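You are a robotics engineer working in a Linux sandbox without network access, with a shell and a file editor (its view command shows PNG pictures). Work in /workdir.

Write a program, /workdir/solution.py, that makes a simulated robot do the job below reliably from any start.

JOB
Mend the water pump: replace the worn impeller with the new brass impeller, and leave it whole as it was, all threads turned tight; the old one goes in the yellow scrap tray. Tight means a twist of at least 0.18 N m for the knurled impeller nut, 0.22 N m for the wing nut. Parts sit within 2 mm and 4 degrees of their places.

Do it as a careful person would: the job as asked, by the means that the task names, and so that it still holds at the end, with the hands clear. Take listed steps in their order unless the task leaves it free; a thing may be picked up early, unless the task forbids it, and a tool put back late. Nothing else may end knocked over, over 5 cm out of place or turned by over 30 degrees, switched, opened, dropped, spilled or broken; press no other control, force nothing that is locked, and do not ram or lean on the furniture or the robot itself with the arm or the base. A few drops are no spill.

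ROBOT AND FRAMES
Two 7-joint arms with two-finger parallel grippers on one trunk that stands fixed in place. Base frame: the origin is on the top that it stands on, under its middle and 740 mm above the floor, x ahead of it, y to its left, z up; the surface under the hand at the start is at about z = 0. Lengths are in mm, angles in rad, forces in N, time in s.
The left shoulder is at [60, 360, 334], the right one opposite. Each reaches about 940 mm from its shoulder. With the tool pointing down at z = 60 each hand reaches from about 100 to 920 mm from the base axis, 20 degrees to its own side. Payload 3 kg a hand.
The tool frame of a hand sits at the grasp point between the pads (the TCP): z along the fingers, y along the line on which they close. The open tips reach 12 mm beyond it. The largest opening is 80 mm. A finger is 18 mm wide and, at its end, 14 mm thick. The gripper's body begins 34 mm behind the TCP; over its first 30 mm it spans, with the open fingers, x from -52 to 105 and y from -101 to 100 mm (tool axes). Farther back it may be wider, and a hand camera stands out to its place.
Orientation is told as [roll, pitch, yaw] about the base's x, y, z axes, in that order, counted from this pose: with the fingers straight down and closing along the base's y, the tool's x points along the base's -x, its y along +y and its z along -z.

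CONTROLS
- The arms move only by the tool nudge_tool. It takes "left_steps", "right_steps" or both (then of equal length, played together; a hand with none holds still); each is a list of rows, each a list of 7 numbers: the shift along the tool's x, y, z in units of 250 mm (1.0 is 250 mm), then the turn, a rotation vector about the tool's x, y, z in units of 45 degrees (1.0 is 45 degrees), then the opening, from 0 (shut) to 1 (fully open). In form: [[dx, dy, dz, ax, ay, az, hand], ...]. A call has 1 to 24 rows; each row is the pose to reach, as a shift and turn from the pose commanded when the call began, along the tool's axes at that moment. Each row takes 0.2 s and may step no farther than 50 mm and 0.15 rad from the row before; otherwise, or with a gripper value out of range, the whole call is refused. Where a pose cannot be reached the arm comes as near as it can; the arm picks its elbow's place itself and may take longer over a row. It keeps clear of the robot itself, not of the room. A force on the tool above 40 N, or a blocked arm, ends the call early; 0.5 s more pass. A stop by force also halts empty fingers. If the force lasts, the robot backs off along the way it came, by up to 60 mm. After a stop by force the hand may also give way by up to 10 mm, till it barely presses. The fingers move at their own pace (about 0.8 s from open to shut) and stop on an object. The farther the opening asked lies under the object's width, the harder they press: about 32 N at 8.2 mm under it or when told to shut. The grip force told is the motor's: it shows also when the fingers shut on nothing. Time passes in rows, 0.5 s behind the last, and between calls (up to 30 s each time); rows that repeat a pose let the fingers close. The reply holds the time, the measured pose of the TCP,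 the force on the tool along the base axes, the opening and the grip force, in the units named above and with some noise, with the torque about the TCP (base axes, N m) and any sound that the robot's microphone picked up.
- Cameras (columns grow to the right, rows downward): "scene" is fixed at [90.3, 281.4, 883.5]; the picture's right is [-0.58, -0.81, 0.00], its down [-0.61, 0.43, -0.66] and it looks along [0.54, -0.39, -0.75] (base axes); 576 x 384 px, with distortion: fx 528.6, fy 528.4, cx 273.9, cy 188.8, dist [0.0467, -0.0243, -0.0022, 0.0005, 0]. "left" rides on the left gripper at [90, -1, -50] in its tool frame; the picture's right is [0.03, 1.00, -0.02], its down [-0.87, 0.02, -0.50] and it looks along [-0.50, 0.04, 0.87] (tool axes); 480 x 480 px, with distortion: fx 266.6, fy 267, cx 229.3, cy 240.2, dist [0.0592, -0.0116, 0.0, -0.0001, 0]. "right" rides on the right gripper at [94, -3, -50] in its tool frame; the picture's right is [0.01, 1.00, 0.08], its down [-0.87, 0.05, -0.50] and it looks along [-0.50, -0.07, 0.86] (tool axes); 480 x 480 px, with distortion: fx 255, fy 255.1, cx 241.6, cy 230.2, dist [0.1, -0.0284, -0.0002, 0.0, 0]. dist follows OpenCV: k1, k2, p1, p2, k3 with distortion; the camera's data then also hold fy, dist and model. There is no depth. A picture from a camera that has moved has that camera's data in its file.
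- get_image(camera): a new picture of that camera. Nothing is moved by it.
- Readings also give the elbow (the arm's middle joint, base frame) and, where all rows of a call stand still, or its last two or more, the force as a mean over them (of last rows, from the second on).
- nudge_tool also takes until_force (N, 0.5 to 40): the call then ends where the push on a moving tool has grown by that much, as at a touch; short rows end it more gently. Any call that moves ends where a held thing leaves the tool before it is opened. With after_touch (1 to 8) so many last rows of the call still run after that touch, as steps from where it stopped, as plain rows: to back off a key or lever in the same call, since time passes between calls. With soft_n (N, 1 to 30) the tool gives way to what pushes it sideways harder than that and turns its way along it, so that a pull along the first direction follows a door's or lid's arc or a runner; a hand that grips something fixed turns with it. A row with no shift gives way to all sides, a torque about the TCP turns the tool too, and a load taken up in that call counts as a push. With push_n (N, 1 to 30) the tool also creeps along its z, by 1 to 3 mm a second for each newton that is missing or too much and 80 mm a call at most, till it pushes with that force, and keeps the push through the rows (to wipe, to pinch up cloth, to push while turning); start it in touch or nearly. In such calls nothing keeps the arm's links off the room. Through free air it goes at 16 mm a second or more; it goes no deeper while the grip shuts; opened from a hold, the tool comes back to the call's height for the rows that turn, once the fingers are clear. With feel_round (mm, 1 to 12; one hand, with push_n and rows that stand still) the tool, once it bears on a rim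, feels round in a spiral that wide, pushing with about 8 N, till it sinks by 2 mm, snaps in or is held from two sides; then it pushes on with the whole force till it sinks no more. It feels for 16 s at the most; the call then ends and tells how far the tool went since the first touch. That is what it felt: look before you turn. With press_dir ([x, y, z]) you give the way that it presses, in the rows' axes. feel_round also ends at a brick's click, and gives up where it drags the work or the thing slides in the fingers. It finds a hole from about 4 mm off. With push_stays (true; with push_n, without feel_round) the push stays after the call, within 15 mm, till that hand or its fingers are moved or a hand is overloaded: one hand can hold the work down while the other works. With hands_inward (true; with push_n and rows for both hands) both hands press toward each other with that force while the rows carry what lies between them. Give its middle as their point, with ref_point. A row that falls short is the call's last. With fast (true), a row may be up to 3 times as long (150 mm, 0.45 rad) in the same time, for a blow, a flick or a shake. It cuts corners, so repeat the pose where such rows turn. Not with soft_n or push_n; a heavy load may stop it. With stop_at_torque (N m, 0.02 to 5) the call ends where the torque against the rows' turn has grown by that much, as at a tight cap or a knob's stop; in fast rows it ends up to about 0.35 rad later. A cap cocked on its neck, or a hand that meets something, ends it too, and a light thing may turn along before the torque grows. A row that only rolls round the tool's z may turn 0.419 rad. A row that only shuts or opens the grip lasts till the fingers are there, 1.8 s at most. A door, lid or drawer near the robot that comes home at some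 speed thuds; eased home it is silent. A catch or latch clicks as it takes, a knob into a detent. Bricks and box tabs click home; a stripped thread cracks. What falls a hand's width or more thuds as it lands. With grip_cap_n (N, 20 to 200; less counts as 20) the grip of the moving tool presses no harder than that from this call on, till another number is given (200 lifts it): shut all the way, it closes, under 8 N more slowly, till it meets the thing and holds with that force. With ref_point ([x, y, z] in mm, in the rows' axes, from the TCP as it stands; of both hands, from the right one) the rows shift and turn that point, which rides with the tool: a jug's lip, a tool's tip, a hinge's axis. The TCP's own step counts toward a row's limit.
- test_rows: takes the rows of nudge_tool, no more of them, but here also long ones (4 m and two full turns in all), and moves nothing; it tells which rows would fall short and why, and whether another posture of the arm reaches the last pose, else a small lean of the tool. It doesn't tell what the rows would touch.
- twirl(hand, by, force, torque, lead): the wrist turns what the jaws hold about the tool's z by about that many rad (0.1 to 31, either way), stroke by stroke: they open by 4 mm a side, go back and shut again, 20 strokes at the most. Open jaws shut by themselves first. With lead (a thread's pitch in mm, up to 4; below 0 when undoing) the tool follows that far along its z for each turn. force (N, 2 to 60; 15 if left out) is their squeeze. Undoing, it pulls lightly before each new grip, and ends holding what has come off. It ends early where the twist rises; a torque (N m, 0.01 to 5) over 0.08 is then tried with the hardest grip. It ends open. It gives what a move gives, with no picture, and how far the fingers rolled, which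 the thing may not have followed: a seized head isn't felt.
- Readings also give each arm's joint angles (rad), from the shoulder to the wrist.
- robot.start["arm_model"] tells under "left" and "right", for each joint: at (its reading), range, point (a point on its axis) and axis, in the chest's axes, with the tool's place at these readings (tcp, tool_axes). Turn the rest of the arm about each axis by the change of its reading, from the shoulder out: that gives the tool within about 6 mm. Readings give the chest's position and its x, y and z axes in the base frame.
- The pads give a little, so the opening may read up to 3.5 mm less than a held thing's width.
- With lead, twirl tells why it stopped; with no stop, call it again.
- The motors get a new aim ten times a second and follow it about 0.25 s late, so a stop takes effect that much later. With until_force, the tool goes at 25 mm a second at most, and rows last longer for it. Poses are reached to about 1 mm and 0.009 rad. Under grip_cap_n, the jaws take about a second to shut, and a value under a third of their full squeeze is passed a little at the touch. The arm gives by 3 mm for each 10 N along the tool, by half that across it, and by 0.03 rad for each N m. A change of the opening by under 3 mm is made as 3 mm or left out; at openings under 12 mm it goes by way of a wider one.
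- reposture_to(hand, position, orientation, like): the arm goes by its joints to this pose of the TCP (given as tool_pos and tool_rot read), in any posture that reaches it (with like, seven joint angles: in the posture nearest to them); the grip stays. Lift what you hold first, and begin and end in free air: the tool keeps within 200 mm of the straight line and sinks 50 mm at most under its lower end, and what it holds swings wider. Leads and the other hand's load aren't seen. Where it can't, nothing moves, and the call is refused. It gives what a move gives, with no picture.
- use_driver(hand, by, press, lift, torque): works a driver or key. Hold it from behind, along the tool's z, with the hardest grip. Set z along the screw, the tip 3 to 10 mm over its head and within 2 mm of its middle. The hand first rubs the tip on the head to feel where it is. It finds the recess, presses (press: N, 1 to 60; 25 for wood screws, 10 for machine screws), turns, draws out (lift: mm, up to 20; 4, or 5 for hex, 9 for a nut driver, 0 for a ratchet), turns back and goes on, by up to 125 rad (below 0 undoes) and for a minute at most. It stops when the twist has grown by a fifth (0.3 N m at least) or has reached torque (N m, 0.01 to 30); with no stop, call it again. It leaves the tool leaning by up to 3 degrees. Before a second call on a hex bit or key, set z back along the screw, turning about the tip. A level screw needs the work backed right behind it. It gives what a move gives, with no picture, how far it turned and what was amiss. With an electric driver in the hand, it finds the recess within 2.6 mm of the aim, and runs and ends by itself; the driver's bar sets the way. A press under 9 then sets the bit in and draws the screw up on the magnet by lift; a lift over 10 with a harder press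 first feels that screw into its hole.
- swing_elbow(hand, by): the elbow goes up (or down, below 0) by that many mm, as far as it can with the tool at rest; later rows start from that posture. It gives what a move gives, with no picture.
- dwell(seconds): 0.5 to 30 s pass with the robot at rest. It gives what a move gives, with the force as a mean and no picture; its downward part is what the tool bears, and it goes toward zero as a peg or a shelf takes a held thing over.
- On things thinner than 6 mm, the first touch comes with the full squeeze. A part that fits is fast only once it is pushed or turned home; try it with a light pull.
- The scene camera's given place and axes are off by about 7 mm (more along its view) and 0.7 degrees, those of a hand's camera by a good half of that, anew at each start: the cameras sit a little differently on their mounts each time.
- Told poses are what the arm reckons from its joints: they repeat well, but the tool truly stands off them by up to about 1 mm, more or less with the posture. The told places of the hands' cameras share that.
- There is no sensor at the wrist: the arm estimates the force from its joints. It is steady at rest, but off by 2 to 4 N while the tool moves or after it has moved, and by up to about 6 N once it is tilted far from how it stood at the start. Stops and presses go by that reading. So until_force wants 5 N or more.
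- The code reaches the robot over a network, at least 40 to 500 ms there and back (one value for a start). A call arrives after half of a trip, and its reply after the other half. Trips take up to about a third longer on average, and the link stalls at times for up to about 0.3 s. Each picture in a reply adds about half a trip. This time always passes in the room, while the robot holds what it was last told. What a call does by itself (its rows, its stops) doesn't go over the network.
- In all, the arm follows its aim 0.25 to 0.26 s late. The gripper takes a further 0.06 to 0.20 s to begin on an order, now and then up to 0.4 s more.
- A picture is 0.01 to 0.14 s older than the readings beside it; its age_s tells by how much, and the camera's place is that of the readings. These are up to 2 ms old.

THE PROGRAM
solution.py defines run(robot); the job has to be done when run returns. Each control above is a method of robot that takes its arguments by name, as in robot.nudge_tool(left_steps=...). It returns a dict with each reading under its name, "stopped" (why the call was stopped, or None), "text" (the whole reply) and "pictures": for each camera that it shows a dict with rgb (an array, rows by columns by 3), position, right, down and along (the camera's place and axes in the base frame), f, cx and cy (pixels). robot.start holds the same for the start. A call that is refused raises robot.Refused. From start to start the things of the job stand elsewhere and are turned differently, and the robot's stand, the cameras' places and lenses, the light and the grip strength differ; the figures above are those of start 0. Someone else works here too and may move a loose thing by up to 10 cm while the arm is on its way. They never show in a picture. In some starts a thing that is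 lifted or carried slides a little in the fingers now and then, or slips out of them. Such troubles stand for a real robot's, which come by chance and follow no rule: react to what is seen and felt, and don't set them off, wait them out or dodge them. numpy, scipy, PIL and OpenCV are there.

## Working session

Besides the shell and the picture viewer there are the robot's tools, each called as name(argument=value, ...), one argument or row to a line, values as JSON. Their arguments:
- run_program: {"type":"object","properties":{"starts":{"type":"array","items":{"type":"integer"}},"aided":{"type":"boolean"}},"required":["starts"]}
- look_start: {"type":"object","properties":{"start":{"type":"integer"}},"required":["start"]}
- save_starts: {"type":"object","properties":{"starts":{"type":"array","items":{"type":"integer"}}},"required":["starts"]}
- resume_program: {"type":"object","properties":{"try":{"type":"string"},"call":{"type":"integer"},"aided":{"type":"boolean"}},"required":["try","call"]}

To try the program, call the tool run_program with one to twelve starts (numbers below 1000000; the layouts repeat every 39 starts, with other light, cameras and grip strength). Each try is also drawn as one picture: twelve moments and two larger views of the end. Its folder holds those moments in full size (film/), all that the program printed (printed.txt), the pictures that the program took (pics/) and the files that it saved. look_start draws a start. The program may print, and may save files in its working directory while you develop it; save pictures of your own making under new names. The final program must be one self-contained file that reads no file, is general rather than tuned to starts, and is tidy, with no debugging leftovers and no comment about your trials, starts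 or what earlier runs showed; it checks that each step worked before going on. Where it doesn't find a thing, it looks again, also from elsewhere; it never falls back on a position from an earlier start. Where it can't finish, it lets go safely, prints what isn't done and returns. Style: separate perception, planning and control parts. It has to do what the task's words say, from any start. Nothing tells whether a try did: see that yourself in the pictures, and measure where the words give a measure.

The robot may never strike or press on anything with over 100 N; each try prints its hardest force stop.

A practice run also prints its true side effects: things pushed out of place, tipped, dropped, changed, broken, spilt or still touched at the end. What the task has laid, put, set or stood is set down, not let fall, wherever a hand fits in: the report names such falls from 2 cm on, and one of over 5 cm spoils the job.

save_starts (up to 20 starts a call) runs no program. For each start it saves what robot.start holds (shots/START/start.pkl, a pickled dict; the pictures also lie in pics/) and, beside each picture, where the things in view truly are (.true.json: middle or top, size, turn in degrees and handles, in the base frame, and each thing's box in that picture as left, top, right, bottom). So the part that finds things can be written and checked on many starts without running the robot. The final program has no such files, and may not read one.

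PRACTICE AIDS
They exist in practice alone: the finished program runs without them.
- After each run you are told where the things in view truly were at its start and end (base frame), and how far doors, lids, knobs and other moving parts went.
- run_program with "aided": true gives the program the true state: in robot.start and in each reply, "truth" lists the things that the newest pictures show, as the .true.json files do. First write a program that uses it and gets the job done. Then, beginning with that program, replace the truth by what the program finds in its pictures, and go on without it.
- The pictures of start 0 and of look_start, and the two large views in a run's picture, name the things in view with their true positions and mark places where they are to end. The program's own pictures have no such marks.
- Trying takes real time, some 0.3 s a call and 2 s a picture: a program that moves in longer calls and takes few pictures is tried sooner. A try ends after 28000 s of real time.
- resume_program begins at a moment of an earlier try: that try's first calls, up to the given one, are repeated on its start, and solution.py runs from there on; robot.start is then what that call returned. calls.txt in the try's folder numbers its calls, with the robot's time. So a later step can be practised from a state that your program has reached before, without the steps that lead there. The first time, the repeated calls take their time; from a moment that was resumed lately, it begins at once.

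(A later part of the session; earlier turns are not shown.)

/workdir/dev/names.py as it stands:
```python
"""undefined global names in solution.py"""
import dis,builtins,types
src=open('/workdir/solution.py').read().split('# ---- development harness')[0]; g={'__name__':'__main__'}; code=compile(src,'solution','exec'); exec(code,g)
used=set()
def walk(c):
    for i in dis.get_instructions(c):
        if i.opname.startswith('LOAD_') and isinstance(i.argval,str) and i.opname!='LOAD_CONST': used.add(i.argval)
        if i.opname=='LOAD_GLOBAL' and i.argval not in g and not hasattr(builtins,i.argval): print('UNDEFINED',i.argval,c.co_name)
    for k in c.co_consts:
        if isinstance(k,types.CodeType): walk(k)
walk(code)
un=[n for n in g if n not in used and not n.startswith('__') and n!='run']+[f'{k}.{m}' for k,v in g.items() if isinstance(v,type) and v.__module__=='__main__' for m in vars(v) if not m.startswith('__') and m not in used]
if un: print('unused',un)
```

```bash
cd /workdir; ls; wc -l src/*.py; cat dev/build.sh; cat src/a_geometry.py src/b_shapes.py
```

```text
__pycache__
dev
pics
runs
shots
solution.py
src
start0
   86 src/a_geometry.py
  153 src/b_shapes.py
  152 src/c_vision.py
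  367 src/d_scene.py
  320 src/e_planning.py
  140 src/f_control.py
  474 src/g_job.py
 1692 total
#!/bin/bash
cd /workdir
if [ "$1" = final ]; then cat src/*.py > solution.py; else cat src/*.py dev/debug.py $1 > solution.py; fi
python3 -m py_compile solution.py && wc -l solution.py
python3 dev/names.py
"""Mend the water pump: open it, change the impeller for the brass one, and close it tight.

Lengths are in mm, angles in rad, and places in the robot's base frame. A hand pose is the
vector (x, y, z, lean x, lean y, yaw): fingers down, turned by yaw, then tipped by the lean.
"""

import math
from dataclasses import dataclass, replace

import cv2
import numpy as np
from scipy.optimize import least_squares
from scipy.spatial.transform import Rotation


class Setback(Exception):
    """A step did not work out; it may be tried again."""


class GiveUp(Exception):
    """The job cannot be finished."""


# --------------------------------------------------------------------------------------
# Geometry
# --------------------------------------------------------------------------------------

PI = math.pi
UP = np.array([0.0, 0.0, 1.0])
FINGERS_DOWN = np.diag([-1.0, 1.0, -1.0])


def turn(vector):
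    return Rotation.from_rotvec(vector).as_matrix()


def yawed(yaw):
    return turn([0, 0, yaw])


def heading(yaw):
    return np.array([math.cos(yaw), math.sin(yaw), 0.0])


def yaw_of(vector):
    return math.atan2(vector[1], vector[0])


def wrap(angle, period=2 * PI):
    return (angle + period / 2) % period - period / 2


def apart(a, b):
    """Distance between places as seen from above."""
    return np.linalg.norm(np.asarray(a)[..., :2] - np.asarray(b)[..., :2], axis=-1)


def grid(centre, reach, step):
    """Level square of places around a centre, as an array of rows by columns by 3."""
    line = np.arange(-(reach // step), reach // step + 1) * step
    x, y = np.meshgrid(line, line)
    return np.dstack([x, y, 0 * x]) + centre


def upright_pose(position, yaw):
    return np.array([*position, 0.0, 0.0, yaw])


def changed(pose, rise=0.0, z=None, yaw=None):
    pose = np.array(pose, float)
    pose[2] = (pose[2] if z is None else z) + rise
    pose[5] = pose[5] if yaw is None else yaw
    return pose


def hand_axes(pose):
    return turn([pose[3], pose[4], 0]) @ yawed(pose[5]) @ FINGERS_DOWN


def hand_pose(position, axes, yaw_near):
    sine = np.cross(UP, -axes[:, 2])
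    lean = sine / np.sinc(math.atan2(np.linalg.norm(sine), -axes[2, 2]) / PI)
    yaw = yaw_of(turn(-lean) @ -axes[:, 0])
    return np.array([*position, lean[0], lean[1], yaw_near + wrap(yaw - yaw_near)])


# --------------------------------------------------------------------------------------
# Shapes of the parts, at unit scale, with the origin in the middle of the foot
#
# An outline is an array of edge points, each with its place, its tangent and the normals
# of two faces. The edge shows where just one of these faces looks at the camera. A short
# tangent marks an edge of which only the direction is known, not the exact place.
# --------------------------------------------------------------------------------------

PUMP_TOP = 181.9
STUD_OFFSET = 67.0
STUD_TOP = 163.7
SHAFT_TOP = 161.0
TRAY_RIM = 29.0
TRAY_FLOOR = 4.0

TOP, WALL, BOTTOM, NO_FACE = (0, 1), (1, 0), (0, -1), (0, 0)


def ring(radius, z, angles, faces=(TOP, NO_FACE), x=0.0):
    """Level circle; its faces are given as (outward, upward) normals."""
    if np.isscalar(angles):
        angles = np.arange(angles) * 2 * PI / angles
    out = np.c_[np.cos(angles), np.sin(angles), 0 * angles]
    normals = [out * outward + UP * upward for outward, upward in faces]
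    return np.stack([out * radius + [x, 0, z], np.cross(UP, out), *normals], 1)


def line(start, end, count, face=UP, other=(0, 0, 0)):
    span = np.subtract(end, start)
    share = (np.arange(count)[:, None] + 0.5) / count
    rest = [0 * share + vector for vector in (span / np.linalg.norm(span), face, other)]
    return np.stack([start + share * span, *rest], 1)


def placed(outline, position, axes, scale=1.0):
    outline = outline @ axes.T
    outline[:, 0] = outline[:, 0] * scale + position
    return outline


def repeated(count, *outlines):
    outline = np.concatenate(outlines)
    return np.concatenate([placed(outline, 0, yawed(2 * PI * k / count)) for k in range(count)])


def barrel(radius, low, high, count):
    """The two side lines of a cylinder, wherever it is seen from."""
    half = PI / 16
    side = line((radius, 0, low), (radius, 0, high), count, heading(half), heading(-half))
    return repeated(16, side)


def knurls(radius, low, high):
    stripes = repeated(12, line((radius, 0, low), (radius, 0, high), 2, heading(0)))
    stripes[:, 1] *= 0.02
    return stripes


def lathed(profile, count):
    """The rings of a convex turned body, from its (radius, z) profile going up."""
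    normals = np.diff(profile, axis=0)[:, ::-1] * [1, -1]
    rings = zip(profile[1:], normals, normals[1:])
    return np.concatenate([ring(*corner, count, faces) for corner, *faces in rings])


def wing_outline():
    corners = np.array([(5.6, 0, 10.2), (10.6, 0, 19.1), (16.1, 0, 19.9), (18.7, 0, 16.7),
                        (17.6, 0, 11.0), (8.2, 0, 1.8)])
    across = np.array([0, 1.8, 0])
    edges = [line(corner - across, corner + across, 1) for corner in corners[1:3]]
    for k, (start, end, count) in enumerate(zip(corners, corners[1:], (4, 3, 2, 2, 4))):
        rim = np.cross(end - start, across)
        for side in (across, -across):
            edges.append(line(start + side, end + side, count, rim, side * (k > 2)))
    between_wings = np.linspace(0.45, PI - 0.45, 13)
    edges += [ring(8.08, 10.2, between_wings[::2]), ring(8.08, 10.2, between_wings[1::2], (TOP, WALL))]
    return np.concatenate([repeated(2, *edges), ring(4.6, 10.2, 12),
                           ring(8.08, 0, 18, (BOTTOM, WALL)), ring(4.6, 0, 12, (BOTTOM, NO_FACE))])


def vane_outline():
    radii = np.arange(14.0, 39.0, 3.0)
    tops = [radius * heading(-0.036 * (40.3 - radius)) + 10.2 * UP for radius in radii]
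    return repeated(6, *[line(start, end, 1) for start, end in zip(tops, tops[1:])])


COVER_RINGS = np.concatenate([
    repeated(2, ring(56.5, 9.3, np.linspace(0.26, PI - 0.26, 32), (TOP, WALL))),
    ring(23.05, 46.2, 24), ring(16.8, 46.2, 32)])
COVER_EARS = repeated(
    2, ring(11.0, 9.4, np.linspace(-1.7, 1.7, 12), (TOP, WALL), STUD_OFFSET),
    line((57, 10, 9.4), (63, 10, 9.4), 3, UP, (0, 1, 0)),
    line((57, -10, 9.4), (63, -10, 9.4), 3, UP, (0, -1, 0)),
    ring(4.6, 9.4, 10, x=STUD_OFFSET))
WING_HUB = ring(8.08, 10.2, 20)
IMPELLER_RINGS = np.concatenate([
    lathed([(0, 0), (40.1, 0), (40.1, 3.0), (0, 3.0)], 40),
    ring(11.45, 25.9, 20), ring(5.5, 25.9, 14)])


@dataclass(frozen=True, eq=False)
class Kind:
    """What is known of a kind of part."""
    outline: np.ndarray
    period: float       # it looks the same after this turn; 0 if it is round
    discs: tuple        # (x, radius, height) of upright cylinders that contain it
    width: float        # between the pads
    tips: float         # height of the finger tips that hold it
    seat: float         # height of its foot over the bench in the whole pump
    entry: float        # height at which its foot meets the stud or shaft
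    lying: tuple        # (tilt, turn about its own axis) of the ways that it lies when fallen over
    rings: object = None    # the round edges of a large part
    thread: float = 0   # length of thread that it is screwed down by
    pitch: float = 0

    @property
    def height(self):
        return max(height for _, _, height in self.discs)

    @property
    def radius(self):
        return max(abs(x) + radius for x, radius, _ in self.discs)

    @property
    def search_step(self):
        return min(max(self.radius / 10, 2), 4)


COVER = Kind(
    outline=np.concatenate([COVER_RINGS, COVER_EARS]), rings=COVER_RINGS,
    period=PI, lying=((0.25, 0), (0.25, PI / 2)),
    discs=((0, 57, 10), (0, 42, 16), (0, 24, 46.2), (67, 11, 10), (-67, 11, 10)),
    width=46.0, tips=28.0, seat=135.7, entry=STUD_TOP - 3)
WING_NUT = Kind(
    outline=wing_outline(), period=PI, lying=((PI / 2, 0.31), (PI / 2, -0.31), (2.15, 0), (PI, 0)),
    discs=((0, 19, 19.9),),
    width=15.5, tips=2.5, seat=145.2, entry=STUD_TOP, thread=8.5, pitch=1.17)
KNURLED_NUT = Kind(
    outline=np.concatenate([
        ring(11.6, 1.2, 24, (BOTTOM, WALL)), barrel(11.6, 1.2, 13.2, 3), knurls(11.6, 2, 12),
        ring(11.6, 13.2, 24),
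        lathed([(11.0, 13.2), (10.2, 15.5), (8.2, 17.8), (4.8, 19.5), (0, 20.2)], 24),
        ring(11.0, 0, 12, (BOTTOM, NO_FACE)), ring(4.6, 0, 14, (BOTTOM, NO_FACE))]),
    period=0.0, lying=((PI / 4, 0), (PI / 2, 0), (3 * PI / 4, 0), (PI, 0)),
    discs=((0, 12, 20.2),),
    width=22.3, tips=3.5, seat=149.3, entry=SHAFT_TOP, thread=8.3, pitch=1.0)
IMPELLER = Kind(
    outline=np.concatenate([IMPELLER_RINGS, vane_outline()]), rings=IMPELLER_RINGS,
    period=PI / 3, lying=((0.3, 0), (0.3, 0.35), (0.3, 0.7)),
    discs=((0, 41, 12), (0, 12, 26.1)),
    width=23.0, tips=14.5, seat=122.4, entry=SHAFT_TOP)
```

```bash
cd /workdir; cat src/c_vision.py src/d_scene.py
```

```text
# --------------------------------------------------------------------------------------
# Perception: pictures and edges
# --------------------------------------------------------------------------------------

def blurred(image, sigma):
    return cv2.GaussianBlur(np.asarray(image, np.float32), (0, 0), sigma)


def nearest(image, pixels):
    rows = np.clip(pixels[..., 1] + 0.5, 0, image.shape[0] - 1).astype(int)
    columns = np.clip(pixels[..., 0] + 0.5, 0, image.shape[1] - 1).astype(int)
    return image[rows, columns]


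def sampled(image, pixels):
    return cv2.remap(image, pixels.astype(np.float32), None, cv2.INTER_LINEAR)


class View:
    """A picture freed of lens distortion, with the camera that took it."""

    def __init__(self, picture):
        rgb = np.asarray(picture["rgb"], np.uint8)
        fx, fy, cx, cy = picture["f"], picture.get("fy", picture["f"]), picture["cx"], picture["cy"]
        self.focal, self.middle = np.array([fx, fy]), np.array([cx, cy])
        self.told_position = np.array(picture["position"], float)
        self.told_axes = np.array([picture[name] for name in ("right", "down", "along")])
        self.position, self.axes = self.told_position, self.told_axes
        lens = np.array([[fx, 0, cx], [0, fy, cy], [0, 0, 1]])
        bend = np.array(picture.get("dist", np.zeros(5)), float)
        maps = cv2.initUndistortRectifyMap(lens, bend, None, lens, rgb.shape[1::-1], cv2.CV_32FC1)
        rgb = cv2.remap(rgb, *maps, cv2.INTER_CUBIC, borderMode=cv2.BORDER_REPLICATE)
        inside = cv2.remap(np.ones(rgb.shape[:2], np.uint8), *maps, cv2.INTER_NEAREST)
        self.valid = cv2.erode(inside, np.ones((5, 5)), borderValue=0)
        self.tone = np.log(rgb.astype(np.float32) + 25)
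        smooth = blurred(self.tone, 0.8)
        gx, gy = (cv2.Sobel(smooth, cv2.CV_32F, k, 1 - k, scale=0.125) for k in (1, 0))
        xx, yy, xy = (gx * gx).sum(2), (gy * gy).sum(2), (gx * gy).sum(2)
        self.grain = np.dstack([xx - yy, 2 * xy]) / (xx + yy + 0.06 ** 2)[..., None]

    def correct(self, mount):
        """Apply the camera's mounting error: a shift and a turn in its own axes."""
        self.position = self.told_position + mount[:3] @ self.told_axes
        self.axes = turn(mount[3:]) @ self.told_axes

    def project(self, points):
        local = (points - self.position) @ self.axes.T
        return local[..., :2] / np.maximum(local[..., 2:], 1) * self.focal + self.middle

    def shows(self, points):
        return nearest(self.valid, self.project(points)) > 0

    def covered_by(self, corners):
        """Mask of the pixels that a convex body takes up."""
        hull = cv2.convexHull(np.clip(self.project(corners), -1e4, 1e4).round().astype(np.int32))
        return cv2.fillConvexPoly(np.zeros_like(self.valid), hull, 1) > 0

    def hide(self, corners):
        self.valid[self.covered_by(corners)] = 0

    def hide_fingers(self, pose, width):
        for side in (-1, 1):
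            corners = [(x, side * (width / 2 + y), z) for x in (-11, 11)
                       for y, z in ((-1, 13), (17, 13), (-1, -25), (34, -25))]
            self.hide(pose[:3] + corners @ hand_axes(pose).T)

    def clutter(self, points):
        """How thickly edges of all directions lie round the points."""
        crossing = blurred(np.linalg.norm(self.grain, axis=2), 7) - np.linalg.norm(blurred(self.grain, 7), axis=2)
        return nearest(crossing, self.project(points))

    def edges_of(self, outline, shifts=0.0):
        """Pixels, picture normals and visibility of an outline's points."""
        points = outline[:, 0] + shifts
        pixels = self.project(points)
        along = self.project(points + 0.1 * outline[:, 1]) - pixels
        along /= np.hypot(along[..., :1], along[..., 1:]) + 1e-9
        first, second = (np.einsum("...k,...k", self.position - points, outline[:, k]) > 0
                         for k in (2, 3))
        visible = (first != second) & (nearest(self.valid, pixels) > 0)
        return pixels, along[..., ::-1] * [-1, 1], visible


def edge_scores(views, outlines, positions, slack=0.0):
    """How well the pictures' edges run along each outline at each position, from -1 to 1."""
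    total, count = np.zeros((2, len(outlines), len(positions)))
    for view in views:
        distance = np.linalg.norm(positions.mean(0) - view.position)
        grain = blurred(view.grain, 0.5 + 0.4 * slack * view.focal[0] / distance)
        for k, outline in enumerate(outlines):
            for first in range(0, len(positions), 500):
                batch = slice(first, first + 500)
                pixels, normals, visible = view.edges_of(outline, positions[batch, None])
                seen, nx, ny = nearest(grain, pixels), normals[..., 0], normals[..., 1]
                agreement = seen[..., 0] * (nx * nx - ny * ny) + seen[..., 1] * 2 * nx * ny
                total[k, batch] += (agreement * visible).sum(1)
                count[k, batch] += visible.sum(1)
    return total / np.maximum(count, np.maximum(0.6 * count.max(1, keepdims=True), 15))


def nearby_edges(view, outline, reach):
    """For each outline point the best edge within reach pixels: place, normal and weight."""
    pixels, normals, visible = view.edges_of(outline)
    steps = np.arange(-reach - 1.5, reach + 1.6, 0.5)
    path = pixels[:, None] + steps[None, :, None] * normals[:, None]
    aside = (normals[:, ::-1] * [1, -1])[:, None]
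    tone = sum(sampled(view.tone, path + k * aside) for k in (-1, 0, 1)) / 3
    slope = np.linalg.norm(tone[:, 4:] + tone[:, 3:-1] - tone[:, 1:-3] - tone[:, :-4], axis=2) / 3
    before, peak, after, steps = slope[:, :-2], slope[:, 1:-1], slope[:, 2:], steps[3:-3]
    merit = (peak >= before) * (peak > after) * peak * np.exp(-1.4 * (steps / reach) ** 2)
    best = np.arange(len(merit)), merit.argmax(1)
    before, peak, after = before[best], peak[best], after[best]
    between = 0.25 * (before - after) / np.minimum(before - 2 * peak + after, -1e-6)
    offset = steps[best[1]] + np.clip(between, -0.25, 0.25)
    weight = visible * (merit[best] > 0) * peak ** 2 / (peak ** 2 + 0.04 ** 2)
    return pixels + offset[:, None] * normals, normals, weight * np.linalg.norm(outline[:, 1], axis=1)


def fit_edges(views, build, guess, spread, reaches):
    """Adjust the parameters of build(parameters) until its outline lies on the edges."""
    guess, spread = np.array(guess, float), np.array(spread, float)
    values = guess.copy()

    def misses(parameters, edges):
        points = build(parameters)[:, 0]
        return np.concatenate([((view.project(points) - pixels) * normals).sum(1)
                               for view, (pixels, normals, _) in zip(views, edges)])

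    for reach in reaches:
        outline = build(values)
        edges = [nearby_edges(view, outline, reach) for view in views]
        strength = np.concatenate([weight for _, _, weight in edges])
        miss = misses(values, edges)
        slopes = np.array([misses(values + d, edges) - miss for d in np.diag(spread / 1e3)]).T * 1e3
        step = np.zeros(len(values))
        for _ in range(4):
            weighted = slopes.T * strength / (1 + (4 * (miss + slopes @ step) / reach) ** 2)
            step = -np.linalg.solve(weighted @ slopes + np.eye(len(values)),
                                    weighted @ miss + (values - guess) / spread)
        values = values + step * spread
    return values


def peaks(scores, positions, spacing, count):
    """Indices of the best scores whose positions keep a distance from each other."""
    scores, chosen = scores.copy(), []
    while len(chosen) < count and np.isfinite(scores.max()):
        chosen.append(int(scores.argmax()))
        scores[np.linalg.norm(positions - positions[chosen[-1]], axis=1) < spacing] = -np.inf
    return chosen


# --------------------------------------------------------------------------------------
# Perception: the pump, the bench and the loose things
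# --------------------------------------------------------------------------------------

@dataclass
class Pump:
    """The pump's foot on the bench. Its studs lie along its x, its outlet toward its -y."""
    position: np.ndarray
    yaw: float
    scale: float

    def at(self, x, y, z):
        return self.position + yawed(self.yaw) @ (x, y, z) * self.scale

    def cover_outline(self, outline):
        return placed(outline, self.at(0, 0, COVER.seat), yawed(self.yaw), self.scale)

    def body(self):
        return np.array([self.at(*(radius * heading(k * PI / 6) + z * UP)) for k in range(12)
                         for radius, z in ((48, 10), (60, 112), (60, 148), (24, PUMP_TOP))])

    def bears(self, part):
        """Whether a part sits on its seat or, if it is a nut, on its thread."""
        square = part.kind is not COVER or abs(wrap(part.yaw - self.yaw, PI)) < 0.06
        return square and part.on_pump and part.rise < (part.kind.thread + 2) * part.scale


@dataclass(eq=False)
class Part:
    name: str
    kind: Kind
    scale: float
    seat: np.ndarray
    position: np.ndarray
    axes: np.ndarray
    twist: float = 0.0
    lost: bool = False      # it may lie anywhere and in any way
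    fallen: bool = False    # it was not set down where it lies

    @property
    def yaw(self):
        return yaw_of(self.axes[:, 0])

    @property
    def tilt(self):
        return math.acos(np.clip(self.axes[2, 2], -1, 1))

    @property
    def toppled(self):
        return self.tilt * self.kind.radius > 4

    @property
    def middle(self):
        return self.position + self.axes[:, 2] * self.kind.height * self.scale / 2

    def posed(self, middle, axes):
        return replace(self, position=middle - axes[:, 2] * self.kind.height * self.scale / 2, axes=axes)

    @property
    def rise(self):
        return self.position[2] - self.seat[2]

    @property
    def on_pump(self):
        return apart(self.position, self.seat) < 4 and self.rise > -4 and not self.toppled

    def outline(self):
        return placed(self.kind.outline, self.position, self.axes, self.scale)


@dataclass
class Tray:
    position: np.ndarray
    yaw: float
    side: float

    def holds(self, points):
        local = (points - self.position) @ yawed(self.yaw)
        return np.abs(local[..., :2]).max(-1) < self.side / 2


def tealness(view, points):
    tone = nearest(blurred(view.tone, 1.2), view.project(points))
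    return tone[..., 1] - tone[..., 0]


def pump_candidates(views, count):
    """Places where the pictures show an upright teal body of the pump's size, best first."""
    places = grid((300, 0, 0), 750, 10)
    feet = places.reshape(-1, 3)
    body = [45 * heading(k * PI / 6) + z * UP for k in range(12) for z in (125, 150)]
    body += [(-35, y, z) for y in (-30, 0, 30) for z in (50, 90)]
    beside = [(0, y, z) for y in (-85, 85) for z in (50, 100, 150)]
    beside += [r * heading(a) + z * UP for a in (-1, -0.35, 0.35, 1) for r, z in ((90, 160), (-90, 20))]
    votes = np.zeros(len(feet))
    for view in views:
        away = (feet - view.position) * [1, 1, 0] / (apart(feet, view.position)[:, None] + 1e-6)
        frames = np.stack([away, np.cross(UP, away), 0 * away + UP], 1)
        levels = []
        for pattern, rank in ((body, 6), (beside, 8)):
            points = feet[:, None] + np.array(pattern) @ frames
            shown = view.shows(points)
            level = np.sort(np.where(shown, tealness(view, points), np.inf), 1)[:, rank]
            levels.append(np.where(shown.mean(1) > 0.7, level, np.nan))
        votes += np.clip(np.nan_to_num(levels[0] - levels[1]), -0.05, 0.35)
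    votes = blurred(votes.reshape(places.shape[:2]), 1).ravel()
    return feet[peaks(votes, feet, 120, count)]


def stud_outline(rises=(0.5, 0.5)):
    """Wing nut hubs and stud ends, in the cover's frame."""
    end = ring(2.85, STUD_TOP - COVER.seat, 10, (TOP, WALL))
    return np.concatenate([
        placed(outline, (x, 0, z), np.eye(3)) for x, rise in zip((-STUD_OFFSET, STUD_OFFSET), rises)
        for outline, z in ((end, 0), (WING_HUB, WING_NUT.seat - COVER.seat + rise))])


def stud_yaw(views, pump):
    outline = np.concatenate([stud_outline(), COVER_EARS])
    yaws = np.arange(0, PI, 0.02)
    outlines = [placed(outline, 0, yawed(yaw), pump.scale) for yaw in yaws]
    return yaws[edge_scores(views, outlines, pump.at(0, 0, COVER.seat)[None], 2).argmax()]


def sight_pump(view, spot):
    """The pump near a spot, roughly, from one picture; None if it is not there."""
    best = (-1, None)
    for scale in np.arange(0.92, 1.22, 0.04):
        feet = grid(spot + COVER.seat * scale * UP, 75, 3).reshape(-1, 3)
        scores = edge_scores([view], [placed(COVER_RINGS, 0, np.eye(3), scale)], feet, 4)
        best = max(best, (scores.max(), (*feet[scores.argmax(), :2], 0, scale)))
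    *position, scale = fit_edges([view], lambda v: Pump(v[:3], 0, v[3]).cover_outline(COVER_RINGS),
                                 best[1], (5, 5, 6, 0.05), (6, 5, 4, 3, 2))
    pump = Pump(np.array(position), 0, scale)
    pump.yaw = stud_yaw([view], pump)
    return pump if match([view], pump.cover_outline(COVER_RINGS)) > 0.2 else None


def measure_pump(views, pump, mount):
    """Fit the pump and the camera's mounting error to pictures from all round it."""
    def build(values):
        for view in views:
            view.correct(values[:6])
        studs = [stud_outline(values[11:])] if len(values) > 11 else []
        return Pump(values[6:9], *values[9:11]).cover_outline(np.concatenate([COVER_RINGS, *studs]))

    def misses(values):
        middle = build(values)[:, 0].mean(0)
        return np.r_[np.ravel([view.project(middle) for view in views]) - sightings, (values - guess) / spread]

    guess = np.array([*mount, *pump.position, pump.yaw, pump.scale])
    spread = [5, 5, 9, 0.01, 0.01, 0.01, 12, 12, 12, 0.03, 0.05]
    rings = build(guess)
    places = grid(rings[:, 0].mean(0), 33, 1.5).reshape(-1, 3)
    rings[:, 0] -= places.mean(0)
    sightings = np.ravel([view.project(places[edge_scores([view], [rings], places, 3).argmax()])
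                          for view in views])
    values = least_squares(misses, guess, x_scale=spread, loss="cauchy", f_scale=3).x
    values = fit_edges(views, build, values, spread, (6, 5, 4, 3, 2))
    values[9] = stud_yaw(views, Pump(values[6:9], *values[9:11]))
    values = fit_edges(views, build, [*values, 0.5, 0.5], spread + [2, 2], (4, 3, 3, 2, 2, 1.5, 1.5))
    if match(views, build(values)) < 0.45:
        raise Setback("the pictures of the pump do not agree")
    either_way = [Pump(values[6:9], values[9] + half, values[10]) for half in (0, PI)]
    return max(either_way, key=lambda way: outlet_shown(views, way)), values[:6]


def outlet_shown(views, pump):
    pipe = np.array([pump.at(-18, -y, 128) for y in range(70, 110, 5)])
    return np.median(np.concatenate([tealness(view, pipe)[view.shows(pipe)] for view in views]))


def morphed(mask, operation, cells):
    disc = cv2.getStructuringElement(cv2.MORPH_ELLIPSE, (int(cells) | 1,) * 2)
    return cv2.morphologyEx(mask.astype(np.uint8), operation, disc)


class Bench:
    """Map of the bench: bare wood is where its grain agrees between the pictures."""
    CELL = 2.5

    def __init__(self, views, pump):
        self.z = pump.position[2]
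        self.places = grid(pump.position, 600, self.CELL)
        body = [pump.at(*(80 * heading(k * PI / 6) + z * UP)) for k in range(12) for z in (0, 165)]
        tones, shown = [], []
        for view in views:
            pixels = view.project(self.places)
            tones.append(sampled(blurred(view.tone, 0.7), pixels))
            shown.append(nearest((view.valid > 0) & ~view.covered_by(np.array(body)), pixels))
        tones, shown = np.array(tones), np.array(shown)
        self.wood = self.commonest(tones[shown & (apart(self.places, pump.position) < 190)])
        shade = (tones - self.wood).mean(-1)
        tint = np.linalg.norm(tones - self.wood - shade[..., None], axis=-1)
        wooden = shown & (np.abs(shade) < 0.4) & (tint < 0.14)
        self.top = (self.agreement(shade, wooden) > 0.45) & wooden.any(0)
        pale = (shown & (tones[..., 2] > self.wood[2] + 0.3)).sum(0) > 0.5 * shown.sum(0)
        self.leaflet = self.leaflet_discs(pale, pump)
        self.add_top(apart(self.places, pump.position) < 115 * pump.scale)

    @staticmethod
    def commonest(tones):
        tones = tones[::len(tones) // 600 + 1]
        alike = np.linalg.norm(tones[:, None] - tones, axis=2) < 0.2
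        return tones[alike[alike.sum(1).argmax()]].mean(0)

    @staticmethod
    def agreement(shades, masks):
        grains = []
        masks = [morphed(mask, cv2.MORPH_ERODE, 3) for mask in masks]
        for shade, mask in zip(shades, masks):
            grain = (shade - blurred(shade * mask, 3) / (blurred(mask, 3) + 1e-3)) * mask
            grains.append(grain / np.sqrt(blurred(grain ** 2, 4) / (blurred(mask, 4) + 1e-3) + 1e-5))
        power = sum(grain ** 2 for grain in grains)
        others = np.maximum(np.sum(masks, 0, dtype=int) - 1, 0)
        return blurred(sum(grains) ** 2 - power, 5) / (blurred(power * others, 5) + 0.5)

    def add_top(self, cells):
        """Count the cells under a known thing as part of the top."""
        top = morphed(self.top | cells, cv2.MORPH_CLOSE, 25 / self.CELL)
        labels = cv2.connectedComponents(morphed(top, cv2.MORPH_OPEN, 30 / self.CELL))[1]
        self.top = labels == labels[len(labels) // 2, len(labels) // 2]

    def depths(self, mask):
        return cv2.distanceTransform(mask.astype(np.uint8), cv2.DIST_L2, 5) * self.CELL

    def read(self, cells, points):
        return nearest(cells, (points - self.places[0, 0])[..., :2] / self.CELL)

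    def room(self, points):
        """Distance from the points to where the known top ends."""
        return self.read(self.depths(self.top), points)

    def round_about(self, centre, reach):
        """Places near a centre that are on the known top or may belong to it."""
        places = grid((*centre[:2], self.z), reach, 4).reshape(-1, 3)
        return places[(self.read(blurred(self.top, 20), places) > 0.15) | (apart(places, centre) < 80)]

    def leaflet_discs(self, pale, pump):
        """Upright cylinders (x, y, radius, top) for the pale sheet that leans behind the outlet."""
        points = pump.position + grid((0, -450, 0), 380, 10)[::-1] @ yawed(pump.yaw).T
        sheet = morphed(self.read(morphed(pale, cv2.MORPH_OPEN, 3), points), cv2.MORPH_DILATE, 3)
        _, labels, sizes, _ = cv2.connectedComponentsWithStats(morphed(sheet, cv2.MORPH_CLOSE, 15))
        sheet = (labels > 0) & (sizes[labels, cv2.CC_STAT_AREA] > 200)
        heights = np.minimum(30 * np.cumsum(sheet, 0), 300)
        near = sheet & (apart(points, pump.position) < 450)
        return np.c_[points[near][:, :2], np.zeros(near.sum()), self.z + heights[near]]


def find_tray(views, bench):
    """The yellow square on the bench, or None."""
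    floor = bench.places[::2, ::2] + 10 * UP
    total, count = np.zeros((2, *floor.shape[:2]))
    for view in views:
        tone, shown = sampled(view.tone, view.project(floor)) - bench.wood, view.shows(floor)
        total += np.clip(tone[..., :2].min(2) - tone[..., 2], 0, 0.6) * shown
        count += shown
    yellow = (blurred(total, 7) / (blurred(count, 7) + 0.15 * len(views))).ravel()
    rims = floor.reshape(-1, 3) + (TRAY_RIM - 10) * UP
    found = [(*fit_tray(views, rims[k]), yellow[k]) for k in peaks(yellow, rims, 150, 2)]
    score, tray, _ = max(found, key=lambda entry: entry[0] * entry[2])
    return tray if score > 0.55 else None


def fit_tray(views, centre):
    square = repeated(4, line((0.5, -0.38, 0), (0.5, 0.38, 0), 8))

    def build(values):
        return placed(square, (*values[:2], centre[2]), yawed(values[2]), values[3])

    places = grid(centre, 24, 4).reshape(-1, 3)
    shapes = [(yaw, side) for yaw in np.arange(0, PI / 2, 0.08) for side in range(135, 170, 8)]
    scores = edge_scores(views, [placed(square, 0, yawed(yaw), side) for yaw, side in shapes], places, 4)
    shape, place = np.unravel_index(scores.argmax(), scores.shape)
    x, y, yaw, side = values = fit_edges(views, build, [*places[place, :2], *shapes[shape]],
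                                         (4, 4, 0.1, 8), (5, 3, 2))
    return match(views, build(values)), Tray(np.array([x, y, centre[2] - TRAY_RIM]), yaw, side)


def match(views, outline):
    """How well a placed outline lies on the pictures' edges."""
    centre = outline[:, 0].mean(0)
    return edge_scores(views, [placed(outline, -centre, np.eye(3))], centre[None])[0, 0]


def spun(axes, period, radius, step):
    """The axes turned about the upright through a period, in steps that move a rim by step."""
    count = max(1, round(period * radius / (1.2 * step)))
    return [yawed(period * (k - count // 2) / count) @ axes for k in range(count)]


def all_stances(part, step):
    kind, stances = part.kind, []
    for tilt, spin in ((0, 0), *kind.lying):
        axes = yawed(part.yaw) @ turn([tilt, 0, 0]) @ yawed(spin)
        stances += spun(axes, 2 * PI if tilt % PI else kind.period, kind.radius, step)
    return stances


def search_part(views, part, stances, grounds, step, count):
    """The likeliest poses of a part among the given axes and the places that it may rest on."""
    middles = grounds + UP * part.kind.height * part.scale / 2
    scores = edge_scores(views, [part.posed(0, axes).outline() for axes in stances], middles, step)
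    return [part.posed(middles[k], stances[scores[:, k].argmax()])
            for k in peaks(scores.max(0), middles, 1.2 * step, count)]


def refine_part(views, part, spread):
    """Score and pose of a part, fitted within the spread of its x, y, z and tilt."""
    def moved(values):
        return part.posed(values[:3], part.axes @ turn(values[3:]))

    spread = np.array([*spread, spread[3], 0.1 * bool(part.kind.period)]) + 1e-5
    fitted = moved(fit_edges(views, lambda values: moved(values).outline(), [*part.middle, 0, 0, 0],
                             spread, (4, 3, 2, 2, 1.5)))
    return match(views, fitted.outline()), fitted


def best_first(sightings):
    return sorted(sightings, key=lambda sighting: -sighting[0])


def locate_part(views, part, stances, grounds, step, spread, count):
    guesses = search_part(views, part, stances, grounds, step, count)
    return best_first(refine_part(views, guess, spread) for guess in guesses)[0]


def locate_on_seat(views, part):
    kind = part.kind
    feet = part.seat + np.arange(-1, (kind.entry - kind.seat) * part.scale, 1.0)[:, None] * UP
    stances = spun(yawed(part.yaw), kind.period, kind.radius, 1.0)
    return locate_part(views, part, stances, feet, 1.0, (0.5, 0.5, 2, 0), 2)


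def locate_standing(views, part, centre, tray):
    """A part that stands on the bench or in the tray, near a place on the bench."""
    kind = part.kind
    feet = grid(centre, 14, kind.search_step).reshape(-1, 3)
    feet[tray.holds(feet), 2] += TRAY_FLOOR
    stances = spun(yawed(part.yaw), kind.period, kind.radius, kind.search_step)
    return locate_part(views, part, stances, feet, kind.search_step, (3, 3, 0.3, 0), 5)


def locate_lying(views, part, centre, heights):
    """A part that lies in any way near a place, at about one of the heights over it."""
    step = max(3, part.kind.search_step)
    grounds = np.concatenate([grid(centre + z * UP, 12, step).reshape(-1, 3) for z in heights])
    score, seen = locate_part(views, part, all_stances(part, step), grounds, step, (3, 3, 3, 0.2), 3 * len(heights))
    times_shown = sum(view.shows(seen.outline()[:, 0]).mean() for view in views)
    return score * min(1, times_shown / 1.6), seen


def locate_in_hand(view, part):
    feet = part.position - np.arange(-3, 14, 0.6)[:, None] * UP
    stances = spun(part.axes, 1.1 if part.kind is WING_NUT else 0, part.kind.radius, 0.6)
    return locate_part([view], part, stances, feet, 0.6, (1, 0.5, 2, 0), 3)


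def likely_places(views, part, places, count):
    """Those of the places where the pictures show a large part's rings or a small part's clutter."""
    middles = places + UP * part.kind.height * part.scale / 2
    shown = np.array([view.shows(middles) for view in views])
    if part.kind.rings is None:
        scores = np.where(shown, [view.clutter(middles) for view in views], np.inf).min(0)
    else:
        scores = edge_scores(views, [placed(part.kind.rings, 0, np.eye(3), part.scale)], places, 5)[0]
    return places[peaks(np.where(shown.sum(0) > 1, scores, -np.inf), places, 20, count)]
```

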